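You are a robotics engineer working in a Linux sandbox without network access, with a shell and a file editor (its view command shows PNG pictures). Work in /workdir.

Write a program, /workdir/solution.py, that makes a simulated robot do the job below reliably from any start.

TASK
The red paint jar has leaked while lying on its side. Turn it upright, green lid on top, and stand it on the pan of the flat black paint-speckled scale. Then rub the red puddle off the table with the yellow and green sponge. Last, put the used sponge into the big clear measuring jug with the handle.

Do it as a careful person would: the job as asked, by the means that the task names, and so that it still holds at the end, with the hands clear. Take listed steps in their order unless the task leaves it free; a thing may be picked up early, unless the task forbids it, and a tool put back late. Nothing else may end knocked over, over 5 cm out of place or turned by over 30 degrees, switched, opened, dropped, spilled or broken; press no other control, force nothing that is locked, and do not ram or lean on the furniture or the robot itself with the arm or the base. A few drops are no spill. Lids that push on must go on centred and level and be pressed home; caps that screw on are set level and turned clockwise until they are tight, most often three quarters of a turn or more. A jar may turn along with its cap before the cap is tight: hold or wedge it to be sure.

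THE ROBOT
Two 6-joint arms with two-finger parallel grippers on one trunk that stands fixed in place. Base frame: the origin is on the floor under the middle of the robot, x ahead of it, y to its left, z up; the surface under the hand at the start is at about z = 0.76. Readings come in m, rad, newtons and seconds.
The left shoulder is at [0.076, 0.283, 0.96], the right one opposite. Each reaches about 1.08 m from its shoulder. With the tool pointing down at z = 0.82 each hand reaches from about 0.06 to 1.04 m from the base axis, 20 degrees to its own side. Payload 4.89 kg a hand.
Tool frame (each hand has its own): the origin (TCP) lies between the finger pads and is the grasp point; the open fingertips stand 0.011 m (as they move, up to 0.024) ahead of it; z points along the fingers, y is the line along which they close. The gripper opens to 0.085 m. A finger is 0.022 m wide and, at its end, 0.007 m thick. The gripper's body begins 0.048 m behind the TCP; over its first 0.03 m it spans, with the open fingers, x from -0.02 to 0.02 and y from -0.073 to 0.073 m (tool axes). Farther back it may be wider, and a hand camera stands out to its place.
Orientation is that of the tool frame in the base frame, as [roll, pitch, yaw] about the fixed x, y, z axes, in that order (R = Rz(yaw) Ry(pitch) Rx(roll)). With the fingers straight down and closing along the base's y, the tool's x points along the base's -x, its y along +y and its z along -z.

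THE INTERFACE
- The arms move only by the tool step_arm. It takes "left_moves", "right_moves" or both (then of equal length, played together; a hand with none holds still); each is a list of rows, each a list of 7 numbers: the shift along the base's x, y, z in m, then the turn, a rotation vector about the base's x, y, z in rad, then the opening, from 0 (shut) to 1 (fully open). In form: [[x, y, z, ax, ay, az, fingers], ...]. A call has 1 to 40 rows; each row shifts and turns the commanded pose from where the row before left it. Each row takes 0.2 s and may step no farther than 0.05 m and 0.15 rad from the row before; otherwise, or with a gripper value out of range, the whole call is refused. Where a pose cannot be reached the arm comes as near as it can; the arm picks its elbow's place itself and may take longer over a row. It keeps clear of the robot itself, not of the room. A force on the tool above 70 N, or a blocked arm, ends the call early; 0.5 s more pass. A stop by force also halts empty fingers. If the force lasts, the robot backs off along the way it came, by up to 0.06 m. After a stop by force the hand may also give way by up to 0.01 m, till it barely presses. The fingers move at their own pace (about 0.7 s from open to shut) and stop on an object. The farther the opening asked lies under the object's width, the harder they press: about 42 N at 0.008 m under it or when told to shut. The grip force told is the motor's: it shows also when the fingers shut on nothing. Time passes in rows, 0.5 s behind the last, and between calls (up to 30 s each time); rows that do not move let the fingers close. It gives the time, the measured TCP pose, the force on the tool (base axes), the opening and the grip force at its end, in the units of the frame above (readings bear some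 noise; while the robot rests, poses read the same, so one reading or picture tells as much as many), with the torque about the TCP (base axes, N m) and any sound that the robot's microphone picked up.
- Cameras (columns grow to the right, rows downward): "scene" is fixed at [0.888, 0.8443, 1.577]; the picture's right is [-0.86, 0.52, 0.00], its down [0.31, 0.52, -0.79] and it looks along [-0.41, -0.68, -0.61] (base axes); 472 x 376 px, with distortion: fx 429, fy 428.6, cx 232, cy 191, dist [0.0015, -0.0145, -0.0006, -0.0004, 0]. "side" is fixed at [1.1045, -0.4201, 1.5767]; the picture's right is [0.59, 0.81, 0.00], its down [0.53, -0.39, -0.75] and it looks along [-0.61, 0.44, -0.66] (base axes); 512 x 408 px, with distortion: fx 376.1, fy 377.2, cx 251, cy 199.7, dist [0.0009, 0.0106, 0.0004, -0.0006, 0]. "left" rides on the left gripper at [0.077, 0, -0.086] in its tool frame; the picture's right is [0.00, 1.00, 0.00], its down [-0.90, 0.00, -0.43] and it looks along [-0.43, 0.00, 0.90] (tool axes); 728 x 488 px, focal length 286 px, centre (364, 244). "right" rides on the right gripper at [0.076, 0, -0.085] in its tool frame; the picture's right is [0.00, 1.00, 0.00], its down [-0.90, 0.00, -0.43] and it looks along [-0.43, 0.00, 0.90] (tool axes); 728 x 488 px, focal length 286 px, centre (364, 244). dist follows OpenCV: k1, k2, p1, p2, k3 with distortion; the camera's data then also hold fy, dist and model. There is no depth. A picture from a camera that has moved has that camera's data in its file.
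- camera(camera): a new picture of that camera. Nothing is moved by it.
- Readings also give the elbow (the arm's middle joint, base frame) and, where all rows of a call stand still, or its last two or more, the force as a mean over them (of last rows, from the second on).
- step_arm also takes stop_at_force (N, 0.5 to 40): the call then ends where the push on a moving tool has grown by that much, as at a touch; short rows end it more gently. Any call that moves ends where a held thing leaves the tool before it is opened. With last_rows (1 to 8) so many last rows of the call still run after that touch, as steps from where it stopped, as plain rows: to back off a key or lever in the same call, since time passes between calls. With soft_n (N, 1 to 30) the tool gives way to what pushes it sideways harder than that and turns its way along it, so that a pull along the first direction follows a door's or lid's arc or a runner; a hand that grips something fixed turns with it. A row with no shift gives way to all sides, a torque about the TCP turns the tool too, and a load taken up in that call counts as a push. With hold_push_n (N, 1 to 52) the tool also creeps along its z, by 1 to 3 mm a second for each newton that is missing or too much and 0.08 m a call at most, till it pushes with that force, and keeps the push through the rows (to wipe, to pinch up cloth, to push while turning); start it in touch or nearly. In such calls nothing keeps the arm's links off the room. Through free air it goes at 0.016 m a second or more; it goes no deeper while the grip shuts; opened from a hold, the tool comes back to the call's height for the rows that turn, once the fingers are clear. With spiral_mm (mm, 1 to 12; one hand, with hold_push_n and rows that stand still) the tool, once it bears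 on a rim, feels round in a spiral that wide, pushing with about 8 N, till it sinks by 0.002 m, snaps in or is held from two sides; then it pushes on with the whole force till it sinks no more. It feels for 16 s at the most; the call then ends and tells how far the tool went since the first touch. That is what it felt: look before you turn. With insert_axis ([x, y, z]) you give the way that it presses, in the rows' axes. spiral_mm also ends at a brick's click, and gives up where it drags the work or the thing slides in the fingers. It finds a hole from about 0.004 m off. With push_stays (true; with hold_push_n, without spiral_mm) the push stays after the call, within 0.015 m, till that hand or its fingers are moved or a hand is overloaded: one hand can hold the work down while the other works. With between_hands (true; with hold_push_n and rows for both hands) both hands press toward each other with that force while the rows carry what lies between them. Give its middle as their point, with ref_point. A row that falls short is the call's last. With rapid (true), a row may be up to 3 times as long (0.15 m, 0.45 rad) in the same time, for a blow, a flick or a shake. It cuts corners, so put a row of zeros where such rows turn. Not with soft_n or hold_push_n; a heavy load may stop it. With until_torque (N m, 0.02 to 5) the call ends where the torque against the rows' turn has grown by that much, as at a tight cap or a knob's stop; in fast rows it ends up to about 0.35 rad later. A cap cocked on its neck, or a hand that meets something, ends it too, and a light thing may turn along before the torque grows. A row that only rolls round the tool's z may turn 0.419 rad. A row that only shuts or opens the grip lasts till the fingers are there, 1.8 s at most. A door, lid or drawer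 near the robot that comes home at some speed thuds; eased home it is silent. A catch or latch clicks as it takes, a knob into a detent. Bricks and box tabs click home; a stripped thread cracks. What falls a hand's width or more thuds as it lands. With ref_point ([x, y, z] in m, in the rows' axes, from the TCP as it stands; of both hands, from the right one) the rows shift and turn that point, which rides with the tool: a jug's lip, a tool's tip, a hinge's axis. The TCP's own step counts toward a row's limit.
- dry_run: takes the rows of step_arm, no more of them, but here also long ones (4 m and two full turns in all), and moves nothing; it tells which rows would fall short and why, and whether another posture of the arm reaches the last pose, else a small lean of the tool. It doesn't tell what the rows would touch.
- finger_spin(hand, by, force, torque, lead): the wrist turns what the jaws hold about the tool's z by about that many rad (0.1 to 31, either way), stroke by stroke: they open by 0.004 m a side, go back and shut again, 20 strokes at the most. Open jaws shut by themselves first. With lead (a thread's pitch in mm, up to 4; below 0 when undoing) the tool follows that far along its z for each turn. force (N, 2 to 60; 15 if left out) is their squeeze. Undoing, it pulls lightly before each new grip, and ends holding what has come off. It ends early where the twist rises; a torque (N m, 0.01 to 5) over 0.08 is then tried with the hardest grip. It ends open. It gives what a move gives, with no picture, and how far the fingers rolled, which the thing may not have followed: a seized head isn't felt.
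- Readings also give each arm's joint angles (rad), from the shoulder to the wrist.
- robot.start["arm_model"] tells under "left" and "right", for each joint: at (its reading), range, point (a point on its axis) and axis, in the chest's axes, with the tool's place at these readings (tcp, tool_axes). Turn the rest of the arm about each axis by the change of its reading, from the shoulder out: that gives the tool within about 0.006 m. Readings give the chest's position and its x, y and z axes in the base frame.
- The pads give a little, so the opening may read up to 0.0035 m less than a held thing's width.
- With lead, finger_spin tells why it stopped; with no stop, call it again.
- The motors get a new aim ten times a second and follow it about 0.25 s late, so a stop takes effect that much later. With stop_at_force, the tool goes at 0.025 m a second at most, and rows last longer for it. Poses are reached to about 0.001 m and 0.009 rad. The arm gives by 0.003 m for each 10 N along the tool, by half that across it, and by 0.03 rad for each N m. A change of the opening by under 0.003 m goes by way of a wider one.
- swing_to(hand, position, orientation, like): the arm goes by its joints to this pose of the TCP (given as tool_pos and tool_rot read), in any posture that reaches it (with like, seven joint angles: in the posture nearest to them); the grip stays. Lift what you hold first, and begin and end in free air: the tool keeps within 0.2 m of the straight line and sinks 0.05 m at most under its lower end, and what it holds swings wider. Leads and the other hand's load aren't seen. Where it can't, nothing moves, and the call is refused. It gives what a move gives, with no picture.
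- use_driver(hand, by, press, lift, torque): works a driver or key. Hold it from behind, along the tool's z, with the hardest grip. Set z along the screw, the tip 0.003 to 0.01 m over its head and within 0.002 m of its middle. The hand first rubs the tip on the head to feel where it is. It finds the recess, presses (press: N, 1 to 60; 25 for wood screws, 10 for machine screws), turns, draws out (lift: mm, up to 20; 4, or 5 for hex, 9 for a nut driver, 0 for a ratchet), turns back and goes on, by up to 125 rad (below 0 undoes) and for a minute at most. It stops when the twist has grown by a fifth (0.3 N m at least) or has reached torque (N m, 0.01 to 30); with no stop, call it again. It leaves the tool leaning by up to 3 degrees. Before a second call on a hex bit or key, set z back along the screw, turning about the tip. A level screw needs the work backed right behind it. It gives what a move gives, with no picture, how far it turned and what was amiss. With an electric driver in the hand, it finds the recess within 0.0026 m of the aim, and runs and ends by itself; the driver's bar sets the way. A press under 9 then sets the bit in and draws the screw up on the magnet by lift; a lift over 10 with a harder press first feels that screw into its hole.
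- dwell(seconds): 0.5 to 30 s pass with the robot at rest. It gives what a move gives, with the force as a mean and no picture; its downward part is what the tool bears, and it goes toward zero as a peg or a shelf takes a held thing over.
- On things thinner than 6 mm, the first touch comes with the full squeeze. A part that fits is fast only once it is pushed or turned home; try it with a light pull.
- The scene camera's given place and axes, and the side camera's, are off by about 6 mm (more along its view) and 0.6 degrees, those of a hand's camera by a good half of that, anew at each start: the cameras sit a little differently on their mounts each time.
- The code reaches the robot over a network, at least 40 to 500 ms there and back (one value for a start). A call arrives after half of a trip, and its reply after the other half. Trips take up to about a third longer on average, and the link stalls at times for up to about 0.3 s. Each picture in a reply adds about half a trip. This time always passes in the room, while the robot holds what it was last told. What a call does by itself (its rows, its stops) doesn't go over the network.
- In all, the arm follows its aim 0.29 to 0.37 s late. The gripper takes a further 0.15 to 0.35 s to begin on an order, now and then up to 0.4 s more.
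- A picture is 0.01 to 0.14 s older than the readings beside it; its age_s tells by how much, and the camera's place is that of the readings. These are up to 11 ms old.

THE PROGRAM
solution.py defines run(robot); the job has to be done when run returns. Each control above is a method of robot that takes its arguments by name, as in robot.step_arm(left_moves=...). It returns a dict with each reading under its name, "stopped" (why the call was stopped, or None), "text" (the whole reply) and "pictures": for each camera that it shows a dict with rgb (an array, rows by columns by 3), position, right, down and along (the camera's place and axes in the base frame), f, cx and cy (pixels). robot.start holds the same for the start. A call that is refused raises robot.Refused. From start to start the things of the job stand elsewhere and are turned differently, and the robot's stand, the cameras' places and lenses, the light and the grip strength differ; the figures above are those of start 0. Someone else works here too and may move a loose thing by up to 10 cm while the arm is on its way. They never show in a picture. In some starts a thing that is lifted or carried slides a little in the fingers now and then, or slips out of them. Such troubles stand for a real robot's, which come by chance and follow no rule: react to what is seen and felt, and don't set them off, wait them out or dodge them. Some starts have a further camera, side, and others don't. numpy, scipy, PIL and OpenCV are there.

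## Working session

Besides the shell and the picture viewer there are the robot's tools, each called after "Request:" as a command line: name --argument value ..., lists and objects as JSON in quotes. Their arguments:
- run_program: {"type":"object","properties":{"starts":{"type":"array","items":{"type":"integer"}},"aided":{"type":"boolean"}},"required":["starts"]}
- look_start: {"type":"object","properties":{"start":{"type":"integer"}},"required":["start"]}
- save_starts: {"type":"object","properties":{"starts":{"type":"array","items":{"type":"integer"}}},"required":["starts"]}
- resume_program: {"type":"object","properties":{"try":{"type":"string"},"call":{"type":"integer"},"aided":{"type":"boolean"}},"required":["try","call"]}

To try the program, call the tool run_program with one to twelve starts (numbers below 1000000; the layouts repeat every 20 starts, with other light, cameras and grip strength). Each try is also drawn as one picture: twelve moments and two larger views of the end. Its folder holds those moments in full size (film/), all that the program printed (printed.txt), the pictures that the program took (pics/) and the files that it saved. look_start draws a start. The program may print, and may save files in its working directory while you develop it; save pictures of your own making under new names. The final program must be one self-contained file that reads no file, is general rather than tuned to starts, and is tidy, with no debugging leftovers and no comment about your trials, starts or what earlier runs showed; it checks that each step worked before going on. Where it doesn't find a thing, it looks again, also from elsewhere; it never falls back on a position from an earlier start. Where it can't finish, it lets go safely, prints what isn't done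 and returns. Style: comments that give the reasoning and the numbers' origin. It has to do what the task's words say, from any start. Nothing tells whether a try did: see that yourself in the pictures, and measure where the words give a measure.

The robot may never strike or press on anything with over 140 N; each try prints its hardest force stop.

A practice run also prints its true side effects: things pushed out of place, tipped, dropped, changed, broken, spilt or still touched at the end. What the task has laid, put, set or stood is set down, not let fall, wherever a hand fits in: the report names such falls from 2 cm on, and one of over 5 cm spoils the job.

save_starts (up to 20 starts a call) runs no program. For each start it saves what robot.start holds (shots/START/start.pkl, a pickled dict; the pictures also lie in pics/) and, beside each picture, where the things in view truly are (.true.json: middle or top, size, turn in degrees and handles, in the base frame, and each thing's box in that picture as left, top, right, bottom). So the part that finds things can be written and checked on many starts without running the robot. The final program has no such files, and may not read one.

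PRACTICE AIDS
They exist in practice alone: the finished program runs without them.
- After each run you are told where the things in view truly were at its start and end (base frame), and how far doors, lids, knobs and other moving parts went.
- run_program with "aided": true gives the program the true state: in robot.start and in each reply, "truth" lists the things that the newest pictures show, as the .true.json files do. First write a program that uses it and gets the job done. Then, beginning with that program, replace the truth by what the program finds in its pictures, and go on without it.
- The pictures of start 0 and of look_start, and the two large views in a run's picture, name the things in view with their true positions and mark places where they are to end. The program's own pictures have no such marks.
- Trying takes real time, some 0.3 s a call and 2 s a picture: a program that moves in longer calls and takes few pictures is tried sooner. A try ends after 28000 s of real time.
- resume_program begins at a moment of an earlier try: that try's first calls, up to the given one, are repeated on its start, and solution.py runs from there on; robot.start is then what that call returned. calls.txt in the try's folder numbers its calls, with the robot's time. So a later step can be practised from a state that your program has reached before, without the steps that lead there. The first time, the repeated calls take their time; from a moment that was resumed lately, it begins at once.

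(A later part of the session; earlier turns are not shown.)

```bash
cd /workdir; cat dev/p1_see.py
```

```text
"""Stand the red paint jar on the scale, rub its puddle off the table, put the sponge in the jug.

Lengths are in metres and in the base frame, unless a comment names another frame.
"""
import contextlib
import itertools
from collections import namedtuple

import cv2
import numpy as np
from scipy.optimize import least_squares, minimize
from scipy.spatial.transform import Rotation

X, Y, Z = np.eye(3)
DOWN = np.diag([-1.0, 1.0, -1.0])  # fingers straight down, closing along y, camera on the near side
TABLE = 0.76                       # height of the work surface
FULL_OPENING = 0.085

# Measures of the things of the job.
JAR_HALF_WIDTH, JAR_HALF_LENGTH = 0.0365, 0.063
SPONGE_HALF = np.array([0.045, 0.030, 0.016])
SCALE_HALF = np.array([0.110, 0.085])
PAN_TOP = TABLE + 0.018
PAN_SHIFT = 0.018                  # the pan's middle lies this far from the scale's, away from the display
JUG_RADIUS, JUG_RIM = 0.060, TABLE + 0.145


def turn(axis, degrees):
    return Rotation.from_euler(axis, degrees, degrees=True).as_matrix()


def heading(vector):
    return np.degrees(np.arctan2(vector[1], vector[0]))


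def wrap(degrees, period=360):
    return (degrees + period / 2) % period - period / 2


def at_height(point, z):
    return np.array([point[0], point[1], z])


def level_distance(a, b):
    return np.hypot(a[0] - b[0], a[1] - b[1])


def box(xs, ys, zs):
    return np.array(list(itertools.product(xs, ys, zs)), float)


Pose = namedtuple("Pose", "place axes")


def carry(pose, points):
    """Points given in a pose's own frame, in the base frame."""
    return np.asarray(points) @ pose.axes.T + pose.place


def chain(outer, inner):
    return Pose(carry(outer, inner.place), outer.axes @ inner.axes)


def inverse(pose):
    return Pose(-pose.place @ pose.axes, pose.axes.T)


# ---------------------------------------------------------------- pictures

class View:
    """A picture of a hand camera, with the geometry that links pixels and places."""

    def __init__(self, picture, tool, width, mount):
        self.rgb = np.ascontiguousarray(picture["rgb"])
        self.focal = picture["f"]
        self.centre = np.array([picture["cx"], picture["cy"]])
        axes = np.array([picture["right"], picture["down"], picture["along"]], float).T
        self.told = Pose(np.array(picture["position"], float), Rotation.from_matrix(axes).as_matrix())
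        self.tool = tool
        self.remount(mount)
        self.r, self.g, self.b = cv2.split(self.rgb.astype(np.float32))
        self.hue, self.sat, self.val = cv2.split(cv2.cvtColor(self.rgb.astype(np.float32), cv2.COLOR_RGB2HSV))
        # In the sun all colours are pale. What remains is R against G, beyond the light's own cast.
        self.sunlit = (self.val > 170) & (self.sat < 0.45)
        self.white = (self.val > 250) & (self.sat < 0.08)  # overexposed, so it says little
        cast = np.median((self.r - self.g)[self.sunlit]) if self.sunlit.any() else 0
        self.blush = cv2.blur(self.r - self.g, (3, 3))
        self.blush -= np.clip(self.blush, *sorted((0, np.clip(cast, -12, 20))))
        self.clear = np.ones(self.rgb.shape[:2], np.uint8)
        for side in (-1, 1):  # the hand's own pads and links show nothing of the room
            inner = side * width / 2
            self.hide(carry(tool, box((-0.013, 0.013), (inner, inner + side * 0.015), (-0.03, 0.026 - 0.15 * width))))
            self.hide(carry(tool, np.vstack([box((-0.02, 0.02), (inner + side * 0.004, inner + side * 0.03), (-0.025,)),
                                             box((-0.02, 0.02), (side * 0.015, side * 0.08), (-0.07,))])))
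        self.hide(carry(tool, box((-0.02, 0.022), (-0.04, 0.04), (-0.048,))))

    def remount(self, mount):
        """Apply the camera's mounting error: a shift and a rotation vector in its own axes."""
        self.place = carry(self.told, mount[:3])
        self.axes = self.told.axes @ Rotation.from_rotvec(mount[3:]).as_matrix()

    def project(self, points):
        local = (np.asarray(points) - self.place) @ self.axes
        return self.centre + self.focal * local[..., :2] / np.maximum(local[..., 2:], 0.01)

    def rays(self, pixels):
        flat = (np.asarray(pixels, float) - self.centre) / self.focal
        rays = np.concatenate([flat, np.ones_like(flat[..., :1])], -1) @ self.axes.T
        return rays / np.linalg.norm(rays, axis=-1, keepdims=True)

    def on_level(self, pixels, z):
        rays = self.rays(pixels)
        return self.place + rays * (z - self.place[2]) / np.minimum(rays[..., 2:], -1e-3)

    def outline(self, points):
        """The convex outline of these points, in sixteenths of a pixel."""
        return cv2.convexHull(np.round(self.project(points) * 16).astype(np.int32))

    def hide(self, points):
        cv2.fillConvexPoly(self.clear, self.outline(points), 0, shift=4)

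    def hues(self, low, high):
        return (self.hue - low) % 360 <= high - low


class Plan:
    """A square grid on a level plane, onto which pictures are laid as seen from straight above."""

    def __init__(self, middle, z, half, cell):
        self.z, self.cell = z, cell
        self.corner = np.asarray(middle[:2]) - half
        steps = np.arange(round(2 * half / cell) + 1)
        self.points = self.place(np.dstack(np.meshgrid(steps, steps)))

    def place(self, cells):
        xy = self.corner + np.asarray(cells, float) * self.cell
        return np.concatenate([xy, np.full_like(xy[..., :1], self.z)], -1)

    def lay(self, view, image):
        return cv2.remap(image, view.project(self.points).astype(np.float32), None, cv2.INTER_LINEAR)

    def seen(self, view):
        return cv2.erode(self.lay(view, view.clear), np.ones((5, 5))) > 0

    def peak(self, image, radius):
        """The highest value within this radius of the grid's middle, and its place."""
        near = np.linalg.norm(self.points - self.points.mean((0, 1)), axis=2) <= radius
        _, value, _, cell = cv2.minMaxLoc(image, np.uint8(near))
        return value, self.place(cell)


def find_mount(views, middle):
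    """The camera's mounting error, from views of the same things with the hand turned differently.

    Two rays to one feature must meet. Returns None if too few features agree to fix six numbers.
    """
    plan, sift, features = Plan(middle, PAN_TOP, 0.4, 0.001), cv2.SIFT_create(contrastThreshold=0.02), []
    for view in views:
        grey = np.uint8(16 * np.sqrt(plan.lay(view, view.g)))  # the root brings out the dark table
        keys, looks = sift.detectAndCompute(grey, cv2.erode(np.uint8(plan.seen(view)), np.ones((11, 11))))
        if len(keys) > 1:
            features.append((view, plan.place([key.pt for key in keys]), looks))
    pairs = []
    for (a, places_a, looks_a), (b, places_b, looks_b) in itertools.combinations(features, 2):
        near = np.uint8(np.linalg.norm(places_a[:, None] - places_b, axis=2) < 0.05)
        best = [m[0] for m in cv2.BFMatcher().knnMatch(looks_a, looks_b, 2, mask=near)
                if len(m) == 2 and m[0].distance < 0.7 * m[1].distance]
        if best:
            pairs.append((a, a.project(places_a[[m.queryIdx for m in best]]),
                          b, b.project(places_b[[m.trainIdx for m in best]])))
    if not pairs:
        return None
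    spread = np.array([0.003, 0.003, 0.008, 0.006, 0.006, 0.006])  # the mounts' stated tolerance

    def misses(error):
        for view in views:
            view.remount(error * spread)
        pixels = []
        for a, pixels_a, b, pixels_b in pairs:
            rays_b, base = b.rays(pixels_b), b.place - a.place
            across_a, across_b = np.cross(base, a.rays(pixels_a)), np.cross(base, rays_b)
            pixels.append(a.focal * (across_a * rays_b).sum(1) / np.sqrt((across_a ** 2 + across_b ** 2).sum(1)))
        return np.concatenate(pixels)

    error = np.zeros(6)
    for tolerance in (4, 2, 1, 0.5):  # pixels; tightened stepwise so that false matches drop out
        error = least_squares(lambda e: np.r_[misses(e) / tolerance, e], error, loss="cauchy").x
    return error * spread if (abs(misses(error)) < 0.7).sum() > 100 else None


# ---------------------------------------------------------------- jar and sponge: solids of two colours

def ring(half_x, half_y, z, squareness):
    """A superellipse: 2 gives a circle, higher numbers a rectangle with ever sharper corners."""
    angle = np.linspace(0, 2 * np.pi, 32, endpoint=False)
    c, s = np.cos(angle), np.sin(angle)
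    reach = (abs(c) ** squareness + abs(s) ** squareness) ** (-1 / squareness)
    return np.c_[half_x * reach * c, half_y * reach * s, np.full_like(c, z)]


def jar_votes(view):
    """Per pixel, how much it speaks for the jar's body, for its lid, and for the ring around them.

    A dim red may be the jar's dark side, but also the glow that it throws onto the table.
    """
    reddish = view.hues(-35, 16) & (view.sat > 0.45) & (view.val > 45)
    red = reddish & view.hues(-18, 16) & (view.val > 80)
    pink = view.sunlit & (view.blush > 12) & view.hues(-40, 25)
    green = view.hues(75, 172) & (view.sat > 0.25) & (view.val > 14) & (view.val < 170)
    mint = view.sunlit & (view.blush < -7)
    label = view.hues(16, 75) & (view.sat > 0.15) & (view.sat < 0.6) & ~view.sunlit
    body = np.select([red, pink, reddish, view.white, (green | label) & (view.val > 50), view.sunlit],
                     [1, 0.8, 0.1, 0, 0.3, -0.4], -0.8)
    lid = np.select([red | pink, green | mint, view.white | label], [-1.5, 1.2, 0], -1)
    return red | pink, (body, lid, -1.0 * (red | pink))


def sponge_votes(view):
    """Per pixel, how much it speaks for the yellow foam, the green pad, and the ring around them.

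    The pad is deep green in the shade and pale mint in the sun. The jars' lids are a greyer green,
    the pad's glow on the table a yellower one, and paint tubes a purer yellow than the foam.
    """
    excess = view.g - np.maximum(view.r, view.b)
    deep = (excess > 12) & (view.sat > 0.75 - view.val / 300) & (view.val > 28)
    green = (deep & view.hues(116, 160)) | (view.sunlit & (view.blush < -7) & (view.g > view.b + 3))
    green |= deep & (view.val > 110) & view.hues(95, 160)
    greenish = view.hues(85, 165) & (excess > 6)
    yellowish = view.hues(26, 75) & (view.sat > 0.4) & (view.val > 35)
    paint = yellowish & (view.sat > 0.85) & (view.val > 100)
    yellow = yellowish & ~paint & (view.val > 80)
    foam = np.select([green | paint, yellow, yellowish, view.val > 225], [-1, 1, 0.3, -0.05], -0.6)
    pad = np.select([green, greenish | view.white, view.val > 225], [1, 0, -0.4], -0.8)
    return green | yellow, (foam, pad, -1.0 * (green | yellow | paint))


# A solid's own z runs from its lower to its upper part. A stance is a way to rest on a level
# surface: the solid's axes, and the height of its middle over that surface.
Solid = namedtuple("Solid", "lower upper halo votes stances")
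Sighting = namedtuple("Sighting", "place axes stance quality")

JAR = Solid(
    lower=np.vstack([ring(r, r, z, n) for r, z, n in (
        (0.032, -0.063, 3.2), (0.0365, -0.055, 3.2), (0.0365, 0.030, 3.2), (0.033, 0.043, 2.6))]),
    upper=np.vstack([ring(0.034, 0.034, z, 2) for z in (0.045, 0.066)]),
    halo=np.vstack([ring(0.045, 0.045, z, 3.2) for z in (-0.070, 0.060)]),
    votes=jar_votes,
    stances={"lying": (turn("y", -90), JAR_HALF_WIDTH),  # unturned, the lid points to the robot
             "upright": (np.eye(3), JAR_HALF_LENGTH)})
SPONGE = Solid(
    lower=np.vstack([ring(*SPONGE_HALF[:2], z, 9) for z in (-0.016, 0.009)]),
    upper=np.vstack([ring(*SPONGE_HALF[:2], z, 9) for z in (0.009, 0.016)]),
    halo=np.vstack([ring(0.055, 0.040, z, 9) for z in (-0.022, 0.022)]),
    votes=sponge_votes,
    stances={"flat": (np.eye(3), SPONGE_HALF[2]),
             "flipped": (turn("x", 180), SPONGE_HALF[2]),
             "on its side": (turn("x", 90), SPONGE_HALF[1]),
             "on its end": (turn("z", 90) @ turn("y", 90), SPONGE_HALF[0])})


class Match:
    """Rates poses of a solid by drawing it over the pictures and adding up the pixels' votes."""

    def __init__(self, solid, views, anchor=None):
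        self.solid, self.views, self.seeds, self.votes = solid, views, [], []
        self.anchor = anchor  # if given, pixels keep the size that they have at this place
        for view in views:
            seed, votes = solid.votes(view)
            self.seeds.append(np.uint8(seed) * view.clear)
            self.votes.append([np.float32(vote * view.clear) for vote in votes])

    def tally(self, pose):
        """The votes and the area of the solid in view, both in square metres at its distance."""
        lower, upper, halo = (carry(pose, part) for part in self.solid[:3])
        total = area = 0.0
        for view, votes in zip(self.views, self.votes):
            parts = [(0, lower), (1, upper)]
            if (view.place - upper[0]) @ pose.axes[:, 2] < 0:  # the nearer part is drawn last
                parts.reverse()
            outlines = [(i, view.outline(points)) for i, points in [(2, halo)] + parts]
            corners = np.vstack([outline[:, 0] for _, outline in outlines]) // 16
            left, top = np.maximum(corners.min(0), 0)
            right, bottom = np.minimum(corners.max(0) + 2, view.clear.shape[::-1])
            if left >= right or top >= bottom:
                continue
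            drawing = np.full((bottom - top, right - left), 3, np.uint8)
            for i, outline in outlines:
                cv2.fillConvexPoly(drawing, outline - np.int32([left, top]) * 16, i, shift=4)
            pixel = (np.linalg.norm((pose.place if self.anchor is None else self.anchor) - view.place) / view.focal) ** 2
            total += pixel * sum(vote[top:bottom, left:right][drawing == i].sum() for i, vote in enumerate(votes))
            area += pixel * view.clear[top:bottom, left:right][drawing < 2].sum()
        return total, area

    def improve(self, pose_of, guess, steps, rounds):
        """Climb from the guess to the best numbers nearby; those with a step of 0 stay as they are."""
        moves = np.diag(steps)[np.nonzero(steps)]
        simplex = np.vstack([np.zeros(len(moves)), np.eye(len(moves))])
        result = minimize(lambda s: -self.tally(pose_of(guess + s @ moves))[0], simplex[0], method="Nelder-Mead",
                          options={"initial_simplex": simplex, "maxfev": rounds, "xatol": 0.02, "fatol": 1.0})
        return -result.fun, guess + result.x @ moves

    def quality(self, pose):
        """About 0.6 to 0.9 for the right thing; under 40 square cm in view count as missing votes."""
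        total, area = self.tally(pose)
        return total / max(area, 0.004)

    def patches(self):
        """Where the largest patches of the solid's colour lie."""
        found = []
        for view, seed in zip(self.views, self.seeds):
            _, _, stats, middles = cv2.connectedComponentsWithStats(cv2.morphologyEx(seed, cv2.MORPH_OPEN, np.ones((3, 3))))
            for pixels, middle in zip(stats[1:, cv2.CC_STAT_AREA], middles[1:]):
                place = view.on_level(middle, TABLE + 0.04)
                found.append((pixels * (np.linalg.norm(place - view.place) / view.focal) ** 2, place))
        return [place for area, place in sorted(found, key=lambda f: -f[0]) if area > 4e-4]


def find_solid(solid, views, near, radius, level_at):
    """The best resting pose of the solid within this radius, or None.

    level_at gives the height of what lies under a place, which is known better than it can be seen.
    """
    match, places = Match(solid, views), []
    for place in match.patches():
        if level_distance(place, near) < radius and all(level_distance(place, p) > 0.04 for p in places):
            places.append(place)

    def resting(stance):
        """Poses by x, y and yaw."""
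        axes, height = solid.stances[stance]
        return lambda p: Pose(at_height(p, level_at(p[:2]) + height), turn("z", p[2]) @ axes)

    trials = [(0, np.array([*place[:2], yaw]), stance)
              for place, stance, yaw in itertools.product(places[:6], solid.stances, range(0, 360, 60))]
    for steps, rounds, keep in (([0.015, 0.015, 20], 30, 10), ([0.005, 0.005, 8], 100, 1)):
        trials = [(*match.improve(resting(stance), guess, steps, rounds), stance) for _, guess, stance in trials]
        trials = sorted(trials, key=lambda t: -t[0])[:keep]
    if not trials:
        return None
    _, best, stance = trials[0]
    return refit(match, Sighting(*resting(stance)(best), stance, 0))


def refit(match, before):
    """The solid in the same stance and at the same height as before, and near it; else None."""
    def moved(p):
        return Pose(before.place + [p[0], p[1], 0], turn("z", p[2]) @ before.axes)

    best = np.zeros(3)
    for steps in ([0.006, 0.006, 8], [-0.002, -0.002, -3]):
        _, best = match.improve(moved, best, steps, 120)
    quality = match.quality(moved(best))
    return Sighting(*moved(best), before.stance, quality) if quality > 0.4 else None


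def find_held(solid, view, tool, hold, may_turn=False):
    """How the solid sits in the tool's frame: as before, unless the picture clearly shows otherwise.

    Between flat pads it can only slide along the tool's x and z, by 0.03 at most before it falls,
    and turn about its y. The turn shows only to a camera that looks from the side.
    """
    def slid(p):
        spin = turn("y", p[2])
        return Pose(spin @ hold.place + np.clip([p[0], 0, p[1]], -0.03, 0.03), spin @ hold.axes)

    match, best = Match(solid, [view], carry(tool, hold.place)), np.zeros(3)
    for size in (1, -0.5):
        steps = size * np.array([0.008, 0.008, 10 * may_turn])
        _, best = match.improve(lambda p: chain(tool, slid(p)), best, steps, 120)
    before, now = (match.quality(chain(tool, pose)) for pose in (hold, slid(best)))
    return slid(best) if now > max(before + 0.08, 0.5) and abs(best[:2]).max() < 0.03 else hold


def sunk_by(solid, view, pose):
    """How far the solid now lies under this pose; the search starts halfway to a drop of 0.04."""
    match = Match(solid, [view], pose.place)
    _, shift = match.improve(lambda p: Pose(pose.place + p, pose.axes), -0.02 * Z, [0.008] * 3, 150)
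    return -shift[2]


def crowded_side(view, jar):
    """The direction in which another jar or tube lies where a finger must go, or None."""
    plan = Plan(jar.place, jar.place[2] - 0.015, 0.1, 0.002)
    foreign = (view.hues(30, 70) | view.hues(195, 275)) & (view.sat > 0.72) & (view.val > 70)
    foreign = cv2.morphologyEx(plan.lay(view, np.uint8(foreign) * view.clear), cv2.MORPH_OPEN, disc(1)) > 0
    offsets, across = plan.points - jar.place, np.cross(Z, jar.axes[:, 2])
    beside = foreign & (abs(offsets @ jar.axes[:, 2] - 0.01) < 0.035)
    # An open finger's back lies 0.056 from the middle; its link bulges out a little more.
    cells = {side: (beside & (abs(offsets @ across * side - 0.052) < 0.016)).sum() for side in (-1, 1)}
    side = max(cells, key=cells.get)
    return side * across if cells[side] * plan.cell ** 2 > 1.5e-4 else None


# ---------------------------------------------------------------- scale, puddle and jug

def blobs(mask):
    """Each pixel's blob, and the blobs' areas and longest sides in pixels."""
    _, labels, stats, _ = cv2.connectedComponentsWithStats(np.uint8(mask))
    return labels, stats[:, cv2.CC_STAT_AREA], stats[:, 2:4].max(1)


def disc(radius):
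    return cv2.getStructuringElement(cv2.MORPH_ELLIPSE, (2 * radius + 1,) * 2)


def find_scale(views, near, radius, before):
    """The scale's pose, x pointing from its display over its pan, or None.

    Black on a dark table, it is told by its small bright specks; the grey display marks its front.
    A jar or a hand may hide the display, so the front stays within 60 degrees of where it was before.
    """
    plan = Plan(near, PAN_TOP, radius + 0.15, 0.002)
    specks, display, count = (np.zeros(plan.points.shape[:2], np.float32) for _ in range(3))
    for view in views:
        seen = plan.seen(view)
        value, sat = plan.lay(view, view.val), plan.lay(view, view.sat)
        ground = cv2.medianBlur(np.uint8(value), 15).astype(float)
        labels, _, longest = blobs((value > 1.3 * ground + 15) & (value * sat > 22) & (ground < 90))
        speck = (labels > 0) & (longest[labels] < 16)
        dense = cv2.morphologyEx(cv2.dilate(np.uint8(speck), disc(1)), cv2.MORPH_CLOSE, disc(15)) > 0
        specks += seen * np.select([dense, value > 150], [1, -0.2], -0.7)
        display += seen * ((value > 70) & (sat < 0.3))
        count += seen
    specks, display = specks / np.maximum(count, 1), display / np.maximum(count, 1)
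    grid = Plan((0, 0), 0, 0.15, plan.cell).points
    best = (0, None)
    for yaw in heading(before.axes[:, 0]) + np.arange(-60, 61, 3) if before else range(0, 360, 3):
        x, y, _ = np.moveaxis(grid @ turn("z", yaw), 2, 0)
        top = (abs(x) < SCALE_HALF[0]) & (abs(y) < SCALE_HALF[1])
        window = (abs(x + 0.086) < 0.013) & (abs(y) < 0.035)
        frame = (abs(x + 0.086) < 0.023) & (abs(y) < 0.045)
        rating = (cv2.filter2D(specks, -1, np.float32(top & ~window), borderType=cv2.BORDER_CONSTANT)
                  + cv2.filter2D(display, -1, np.float32(4.0 * window - 2.0 * frame), borderType=cv2.BORDER_CONSTANT))
        value, place = plan.peak(rating / top.sum(), radius)
        if value > best[0]:
            best = (value, Pose(place, turn("z", yaw)))
    return Sighting(*best[1], "flat", best[0]) if best[0] > 0.25 else None


Patch = namedtuple("Patch", "place half area")  # its middle, its half extents along x and y, its area


def patch_of(plan, cells):
    low, high = plan.points[cells].min(0), plan.points[cells].max(0)
    return Patch((low + high) / 2, (high - low)[:2] / 2, cells.sum() * plan.cell ** 2)


def painted(view, plan, tint):
    """The cells that show red paint: in the sun, by this many grey levels of tint over the bare table.

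    Red lifts R over G and R + B over 2 G; a warm or cool light lifts only one of the two. In the
    shade only full red counts, since sunlit paint throws a red glow there.
    """
    r, g, b = (plan.lay(view, cv2.GaussianBlur(c, (0, 0), 1)) for c in (view.r, view.g, view.b))
    seen, red, blue = plan.seen(view), r - g, b - g
    lit = (r > 150) & (g > 100)
    bare = seen & lit & (abs(red) + abs(blue) < 60)
    cast = (np.median(red[bare]), np.median(blue[bare])) if bare.sum() > 100 else (0, 0)
    pink = lit & (red - cast[0] + np.minimum(blue - cast[1], 0) > tint) & (blue < 0.4 * red + 10)
    return seen & (pink | ((r > 70) & (r > 2.5 * g) & (abs(blue) < 0.3 * red)))


def find_puddle(views, near, radius):
    """The largest flat red patch, or None. Tall red things part between the views and drop out."""
    plan = Plan(near, TABLE, radius, 0.002)
    count = sum(np.int32(plan.seen(view)) for view in views)
    red = sum(np.int32(painted(view, plan, 20)) for view in views)
    # In the sun its middle glares white and only its rim shows, with gaps.
    rim = cv2.morphologyEx(np.uint8(red > 0.7 * count), cv2.MORPH_CLOSE, disc(10))
    outlines, _ = cv2.findContours(rim, cv2.RETR_EXTERNAL, cv2.CHAIN_APPROX_NONE)
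    filled = cv2.drawContours(np.zeros_like(rim), [cv2.convexHull(o) for o in outlines], -1, 1, cv2.FILLED)
    labels, areas, _ = blobs(cv2.morphologyEx(filled, cv2.MORPH_OPEN, disc(4)))
    areas[0] = 0
    return patch_of(plan, labels == areas.argmax()) if areas.max() * plan.cell ** 2 > 8e-4 else None


def find_traces(view, wiped):
    """What paint still shows in and around the wiped patch, or None. Specks under 1 square cm are old stains."""
    plan = Plan(wiped.place, TABLE, wiped.half.max() + 0.03, 0.001)
    within = (abs(plan.points - wiped.place)[..., :2] < wiped.half + 0.025).all(2)
    labels, areas, _ = blobs(cv2.morphologyEx(np.uint8(painted(view, plan, 9) & within), cv2.MORPH_OPEN, disc(1)))
    traces = (labels > 0) & (areas[labels] * plan.cell ** 2 > 1e-4)
    return patch_of(plan, traces) if traces.any() else None


def find_jug(views, near, radius):
    """The middle of the jug's rim, or None: a circle of its size, at its height, milky grey inside."""
    plan = Plan(near, JUG_RIM, radius + 0.07, 0.001)
    x, y, _ = np.moveaxis(Plan((0, 0), 0, 0.066, plan.cell).points, 2, 0)
    reach = np.maximum(np.hypot(x, y), 1e-6)
    band, inside = np.exp(-((reach - JUG_RADIUS) / 0.0015) ** 2), reach < JUG_RADIUS - 0.005

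    def gather(image, weights):
        return cv2.filter2D(np.float32(image), -1, np.float32(weights), borderType=cv2.BORDER_CONSTANT)

    rim = rim_seen = milky = inside_seen = 0
    for view in views:
        seen, value = plan.seen(view), plan.lay(view, view.val)
        light = np.log(value + 15)
        # Only sharp edges count, not a lamp's sheen; a faint one counts almost as much as a harsh one.
        slope_y, slope_x = np.gradient(cv2.GaussianBlur(light, (0, 0), 1) - cv2.GaussianBlur(light, (0, 0), 5))
        weight = seen / (np.hypot(slope_x, slope_y) + 0.015)
        rim = rim - gather(slope_x * weight, band * x / reach) - gather(slope_y * weight, band * y / reach)
        milky = milky + gather(seen & (plan.lay(view, view.sat) < 0.4) & (value > 25) & (value < 170), inside)
        rim_seen, inside_seen = rim_seen + gather(seen, band), inside_seen + gather(seen, inside)
    enough = 0.5 * (len(views) + 0.5)  # a circle mostly out of view is not trusted
    rating = rim / np.maximum(rim_seen, enough * band.sum()) * milky / np.maximum(inside_seen, 1)
    value, place = plan.peak(rating, radius)
    return Sighting(place, np.eye(3), "upright", value) if value > 0.2 else None


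def sponge_shows(view, place, radius):
    """The area, in square metres, of the sponge's colours around this place."""
    plan = Plan(place, place[2], radius, 0.002)
    within = np.linalg.norm(plan.points - place, axis=2) < radius
    return (plan.lay(view, np.uint8(sponge_votes(view)[0]) * view.clear) * within).sum() * plan.cell ** 2
```

```bash
cd /workdir; sed -n 1,400p dev/p2_move.py
```

```text
# ---------------------------------------------------------------- hands

class Setback(Exception):
    """A step did not work as meant; a fresh look and another try may mend it."""


class OutOfReach(Setback):
    """The arm can't get there; nothing was moved."""


class GiveUp(Exception):
    """The job can't be finished."""


def tilted(yaw, tilt):
    """The tool turned by yaw, its fingers swung from straight down toward that heading by tilt."""
    return turn("z", yaw) @ turn("y", -tilt) @ DOWN


def aimed(point, distance, axes):
    """The tool pose that points at this place from this far."""
    return Pose(np.asarray(point) - distance * axes[:, 2], axes)


def shifted(pose, by):
    return Pose(pose.place + by, pose.axes)


class Hand:
    """One arm with its gripper and camera. Moves go from the measured pose, so errors don't add up."""

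    def __init__(self, robot, side):
        self.robot, self.side = robot, side
        self.mount = np.zeros(6)
        self.opening = 1.0
        self.load = None  # the solid that it holds
        self.hold = None  # and that solid's pose in the tool's frame
        self.read(robot.start)

    def read(self, reply):
        side = self.side
        self.pose = Pose(np.array(reply[side + "_tool_pos"]),
                         Rotation.from_euler("xyz", reply[side + "_tool_rot"]).as_matrix())
        self.width, self.squeeze = reply[side + "_gripper_width"], reply[side + "_gripper_force"]
        self.force = np.array(reply.get(side + "_mean force", reply[side + "_ft_force"]))

    def feels_load(self):
        """Something keeps the fingers apart: they press, yet are not shut."""
        return self.squeeze > 1.5 and self.width > 0.012

    def play(self, rows, **options):
        """Run rows of shift and turn; returns why they were stopped, or None."""
        stopped = None
        while rows and not stopped:
            moves = [[*map(float, row), self.opening] for row in rows[:40]]
            reply = self.robot.step_arm(**{self.side + "_moves": moves}, **options)
            self.read(reply)
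            rows, stopped = rows[40:], reply["stopped"]
        if self.load and not self.feels_load():
            self.load = None
            raise Setback(f"the {self.side} hand lost what it held")
        return stopped

    def rest(self, rows=3):
        self.play([np.zeros(6)] * rows)

    def steps_to(self, start, goal):
        return np.r_[goal.place - start.place, Rotation.from_matrix(goal.axes @ start.axes.T).as_rotvec()]

    def reaches(self, *poses):
        rows = [[*map(float, self.steps_to(a, b)), self.opening] for a, b in zip((self.pose,) + poses, poses)]
        try:
            reply = self.robot.dry_run(**{self.side + "_moves": rows})
        except self.robot.Refused:
            return False
        return self.side + " hand would fall short" not in reply

    def go(self, goal, pace, **options):
        """Rows of at most this length and 0.12 rad toward the goal, and two more to settle."""
        whole = self.steps_to(self.pose, goal)
        count = int(max(np.linalg.norm(whole[:3]) / pace, np.linalg.norm(whole[3:]) / 0.12)) + 1
        return self.play([whole / count] * count + [np.zeros(6)] * 2, **options)

    def move(self, goal, pace=0.04, within=0.008):
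        """Straight to the goal through free air; what is left over is moved once or twice more."""
        for _ in range(3):
            stopped = self.go(goal, pace)
            if stopped and "left the tool" not in stopped:
                raise Setback(f"the {self.side} arm was stopped: {stopped}")
            miss = self.steps_to(self.pose, goal)
            if np.linalg.norm(miss[:3]) < within and np.linalg.norm(miss[3:]) < 0.05:
                return
        if np.linalg.norm(miss[:3]) > 0.01 or np.linalg.norm(miss[3:]) > 0.1:
            raise Setback(f"the {self.side} arm fell short of its goal")

    def feel_to(self, goal, force, pace=0.004):
        """Slowly toward the goal until something pushes back; returns how far it stayed from it."""
        self.go(goal, pace, stop_at_force=force)
        return np.linalg.norm(goal.place - self.pose.place)

    def rise(self, z):
        if self.pose.place[2] < z - 0.005:
            self.move(Pose(at_height(self.pose.place, z), self.pose.axes), 0.02)

    def clear_height(self):
        """The height at which the fingers, and a sponge in them, pass over the jar and the jug."""
        return JUG_RIM + (0.125 if self.load else 0.06)

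    def route(self, goal):
        """Up, over and down to the goal. A wide turn goes by way of the wrist's middle position."""
        here, z = self.pose, self.clear_height()
        if level_distance(here.place, goal.place) < 0.03 and np.linalg.norm(self.steps_to(here, goal)[3:]) < 0.4:
            return [goal]
        up, over = (at_height(p.place, max(z, p.place[2])) for p in (here, goal))
        poses = [Pose(up, here.axes)] if up[2] > here.place[2] + 0.005 else []
        if abs(heading(-here.axes[:, 0]) - heading(-goal.axes[:, 0])) > 150:
            poses.append(Pose((up + over) / 2, DOWN))
        return poses + ([Pose(over, goal.axes)] if over[2] > goal.place[2] + 0.005 else []) + [goal]

    def travel(self, *goals):
        """To the first of these poses that the arm can reach, which it returns."""
        for goal in goals:
            route = self.route(goal)
            if self.reaches(*route):
                for pose in route:
                    self.move(pose)
                return goal
        raise OutOfReach(f"the {self.side} arm can't reach there")

    def grip(self, opening):
        self.opening = float(opening)
        self.rest(4)

    def take(self, solid, pose, opening):
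        """Close on a solid that has this pose."""
        self.grip(opening)
        if not self.feels_load():
            raise Setback(f"the {self.side} hand closed on nothing")
        hold = chain(inverse(self.pose), pose)
        self.load, self.hold = solid, Pose(hold.place * [1, 0, 1], hold.axes)  # the pads centre it along y

    def release(self, opening=1.0):
        self.load = None
        self.grip(opening)

    def back_off(self, distance):
        self.move(shifted(self.pose, -distance * self.pose.axes[:, 2]), 0.015)

    def look(self):
        picture = self.robot.camera(camera=self.side)["pictures"][self.side]
        return View(picture, self.pose, self.width, self.mount)

    def hide_in(self, view, body=False):
        """Blank out what this hand holds and, in the other hand's pictures, the hand itself."""
        if self.load:
            view.hide(carry(chain(self.pose, self.hold), self.load.halo))
        if body:
            view.hide(carry(self.pose, box((-0.04, 0.04), (-0.075, 0.075), (-0.14, 0.015))))
            view.hide(carry(self.pose, box((0, 0.1), (-0.03, 0.03), (-0.12, -0.07))))
        return view

    def track_load(self):
        """Look how far the load has slid in the fingers."""
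        self.hold = find_held(self.load, self.look(), self.pose, self.hold)

    def air_under_load(self, level):
        return carry(chain(self.pose, self.hold), np.vstack([self.load.lower, self.load.upper]))[:, 2].min() - level

    def set_down(self, level):
        """Lower the load onto the surface at about this level, until that bears its weight."""
        if self.air_under_load(level) > 0.05:
            self.move(shifted(self.pose, (0.04 - self.air_under_load(level)) * Z), 0.01)
        lowest = Pose(at_height(self.pose.place, level + 0.028), self.pose.axes)  # the fingertips stay clear
        for _ in range(3):
            self.feel_to(lowest, 3, pace=0.002)
            for _ in range(6):  # the stop leaves it barely touching; each further 0.0005 hands over 1.7 N
                self.play([np.r_[-0.0005 * Z, 0, 0, 0]] + [np.zeros(6)] * 3)
                if self.force[2] > -1.5:
                    return
        raise Setback("nothing takes the load's weight")


# ---------------------------------------------------------------- the job

SOLIDS = {"jar": JAR, "sponge": SPONGE}
# Places to look from for a missing thing: a grid over what the two arms reach of the table.
LOOKOUTS = [np.array([x, y, TABLE]) for x in (0.52, 0.76) for y in (-0.28, -0.05, 0.18, 0.42)]

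# Openings for the soft sponge: a third less than its width or thickness holds it with 4 to 7 N.
SPONGE_BY_WIDTH, SPONGE_BY_THICKNESS = 0.45, 0.24


class Job:
    def __init__(self, robot):
        self.left, self.right = Hand(robot, "left"), Hand(robot, "right")
        self.seen = {}     # the latest sighting of each thing
        self.doubted = {}  # where a close look last failed to show a thing
        self.stage = None  # free room in which the jar is turned over
        self.dirty = None  # the part of the table that still needs rubbing

    # ---- looking

    def other(self, hand):
        return self.left if hand is self.right else self.right

    def park(self, hand):
        """High up and off to its own side, out of the other hand's way and view."""
        home = Pose(np.array([0.5, 0.42 if hand is self.left else -0.32, 1.14]), DOWN)
        if np.linalg.norm(hand.pose.place - home.place) > 0.02:
            hand.travel(home)

    def make_way(self, hand, place):
        idle = self.other(hand)
        if not idle.load and level_distance(idle.pose.place, place) < 0.35:
            self.park(idle)

    def survey(self, hand, names):
        """Calibrate the hand's camera over the middle of the table, and get a first sight of things."""
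        side = 1 if hand is self.left else -1
        self.park(self.other(hand))
        for x in (0.68, 0.74):
            middle = np.array([x, 0.08 + 0.08 * side, TABLE])
            poses = [aimed(middle, 0.30, tilted(-60 * side, 15)), aimed(middle - 0.02 * X, 0.30, tilted(60 * side, -15)),
                     aimed(middle + 0.06 * X, 0.32, tilted(0, 20)), aimed([0.61, 0.12 + 0.27 * side, TABLE], 0.36, DOWN)]
            views = []
            for pose in poses:
                hand.move(pose)
                views.append(hand.look())
            mount = find_mount(views, middle)
            if mount is not None:
                hand.mount = mount
                break
        for view in views:
            view.remount(hand.mount)
        for name in names:
            self.find(name, views, np.array([0.66, 0.12 + 0.22 * side, TABLE]), 0.36)

    def level_at(self, place):
        """The height of what lies under this place: the scale's top or the table."""
        scale = self.seen.get("scale")
        on_scale = scale and (abs(carry(inverse(scale), at_height(place, PAN_TOP))[:2]) < SCALE_HALF).all()
        return PAN_TOP if on_scale else TABLE

    def find(self, name, views, near, radius):
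        for view in views:
            self.hide_lookalikes(name, view)
        if name in SOLIDS:
            found = find_solid(SOLIDS[name], views, near, radius, self.level_at)
        elif name == "scale":
            found = find_scale(views, near, radius, self.seen.get(name))
        else:
            found = (find_puddle if name == "puddle" else find_jug)(views, near, radius)
        if found:
            self.seen[name] = found
        return found

    def hide_lookalikes(self, name, view):
        """The jar is as red as the puddle and as bright as the scale's specks; puddle and sponge could pass for the jar."""
        if name in ("scale", "puddle") and "jar" in self.seen and self.right.load is not JAR:
            view.hide(carry(self.seen["jar"], JAR.halo))
        if name == "jar" and "sponge" in self.seen:
            view.hide(carry(self.seen["sponge"], SPONGE.halo))
        if name == "jar" and "puddle" in self.seen:
            place, (half_x, half_y), _ = self.seen["puddle"]
            view.hide(place + box((-half_x, half_x), (-half_y, half_y), (0,)))

    def look_down(self, hand, place):
        """Two views of this place, 0.12 apart; far out, the arm reaches only with a tilted hand."""
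        self.make_way(hand, place)
        distance = 0.31 if hand is self.left else 0.25  # on the left stand the brushes, 0.2 high
        views = []
        for y in sorted((-0.06, 0.06), key=lambda y: abs(place[1] + y - hand.pose.place[1])):
            target = at_height(place, TABLE) + [0.03, y, 0]
            hand.travel(*(aimed(target, distance / np.cos(np.radians(t)), tilted(0, t)) for t in (0, 15, 30)))
            views.append(hand.hide_in(hand.look()))
        return views

    def locate(self, name, hand=None):
        """Look for a thing where it was last seen, then from all the lookouts, nearest first."""
        last = self.seen[name].place if name in self.seen else (hand or self.right).pose.place
        places = [last] * (name in self.seen) + sorted(LOOKOUTS, key=lambda p: level_distance(p, last))
        for place in places:
            for _ in range(3):  # only a sighting from right above counts
                try:
                    views = self.look_down(hand or (self.left if place[1] > 0.2 else self.right), place)
                except OutOfReach:
                    break
                found = self.find(name, views, place, 0.2)
                if not found:
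                    break
                if level_distance(found.place, place) < 0.06:
                    return found
                place = found.place
        raise GiveUp(f"the {name} is nowhere to be seen")

    def confirm(self, name, view):
        """The last look before touching a thing, from close by."""
        before = self.seen[name]
        found = refit(Match(SOLIDS[name], [view]), before)
        if found and level_distance(found.place, before.place) < 0.025 and found.quality > 0.6 * before.quality:
            self.seen[name] = found
        elif name not in self.doubted or level_distance(self.doubted.pop(name), before.place) > 0.01:
            self.doubted[name] = before.place
            raise Setback(f"the {name} is no longer where it was")
        return self.seen[name]  # found there anew from above, it counts even if the sun dazzles the close view

    def pan(self):
        return carry(self.seen["scale"], PAN_SHIFT * X)

    # ---- the jar

    def stand_jar(self):
        """One round of work on the jar; True once it is seen standing on the pan."""
        jar = self.locate("jar")
        if self.stage is None:  # off the end of the row of jars, on this side of it
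            puddle = self.seen.get("puddle")
            self.stage = puddle.place + [0.12, 0.12, 0] if puddle else jar.place - [0.14, 0.06, 0]
        if jar.stance == "upright" and self.level_at(jar.place) == PAN_TOP:
            self.locate("scale", self.right)
            if level_distance(jar.place, self.pan()) < 0.025:  # its foot then lies wholly on the pan
                return True
        self.locate("scale", self.left)
        self.watch_pan()
        if jar.stance == "upright":
            self.take_by_lid(jar)
        elif abs(heading(-jar.axes[:, 2])) > 60:
            self.turn_lying_jar(jar)
            return False
        else:
            self.take_lying_jar()
            self.right_the_jar()
        self.put_on_pan()
        return False

    def watch_pan(self):
        """The left hand watches the scale from the side that the right one leaves free."""
        self.left.travel(Pose(self.pan() + [0, 0.16, 0.30], DOWN))

    def take_lying_jar(self):
        """Grip the body with the hand leaning 45 degrees toward the lid.

        A quarter turn then stands the jar up and leaves the hand leaning 45 degrees the other way,
        so that wrist and camera stay clear of the table throughout.
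        """
        hand, jar = self.right, self.seen["jar"]
        for _ in range(4):
            yaw = heading(-jar.axes[:, 2])
            hand.travel(*(aimed(jar.place, 0.085, tilted(yaw, tilt)) for tilt in (20, 30)))
            view = hand.look()
            jar = self.confirm("jar", view)
            crowded = crowded_side(view, jar)
            if crowded is None:
                break
            jar = self.shove(jar, crowded)
        else:
            raise Setback("no room for the fingers beside the jar")
        # 0.013 over the axis, the palm passes just over the lid.
        grasp = Pose(jar.place + 0.013 * Z + 0.002 * jar.axes[:, 2], tilted(heading(-jar.axes[:, 2]), 45))
        hand.move(shifted(grasp, 0.04 * Z), 0.015, within=0.0015)
        if hand.feel_to(grasp, 5) > 0.008:
            raise Setback("the hand met something on its way down to the jar")
        hand.take(JAR, jar, 0)
        if abs(hand.width - 2 * JAR_HALF_WIDTH) > 0.008:
            raise Setback("what the hand holds isn't as wide as the jar")

    def shove(self, jar, crowded):
        """Slide the jar 0.04 away from its neighbour, with one fingertip in the groove between them."""
        hand, yaw = self.right, heading(-jar.axes[:, 2])
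        # The fingertip, 0.046 off the tool's middle, goes 0.039 off the jar's and 0.01 below its top,
        # by its centre of weight, so that it slides without turning.
        groove = jar.place - 0.007 * crowded - 0.006 * jar.axes[:, 2] + 0.037 * Z
        over = hand.travel(*(Pose(groove + 0.018 * Z, tilted(yaw, tilt)) for tilt in (0, 15)))
        hand.move(over, within=0.0015)
        if hand.feel_to(Pose(groove, over.axes), 6, pace=0.003) > 0.007:
            raise Setback("the finger missed the groove between the jars")
        height = hand.pose.place[2]
        hand.feel_to(Pose(at_height(groove - 0.042 * crowded, height), over.axes), 15)
        hand.move(shifted(hand.pose, 0.03 * Z + 0.004 * crowded), 0.01)
        self.seen["jar"] = jar._replace(place=jar.place - 0.04 * crowded)
        return self.seen["jar"]

    def carry_pose(self, place, axes):
        """The tool pose that holds the jar over this place with 0.04 of air under it.

        That clears the scale and the lying sponge, and is little to fall.
        """
        hand = self.right
        points = carry(chain(Pose(np.zeros(3), axes), hand.hold), np.vstack([JAR.lower, JAR.upper]))
        return Pose(at_height(place - axes @ hand.hold.place, TABLE + 0.04 - points[:, 2].min()), axes)

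    def lift_jar(self):
        hand = self.right
        hand.move(shifted(hand.pose, 0.02 * Z), 0.007)
        if hand.force[2] > -2.5:  # it weighs 5 N
            raise Setback("the hand doesn't bear the jar's weight")

    def right_the_jar(self):
        """The arm can't point back at the robot, so half way up the hand swings round to point left."""
```

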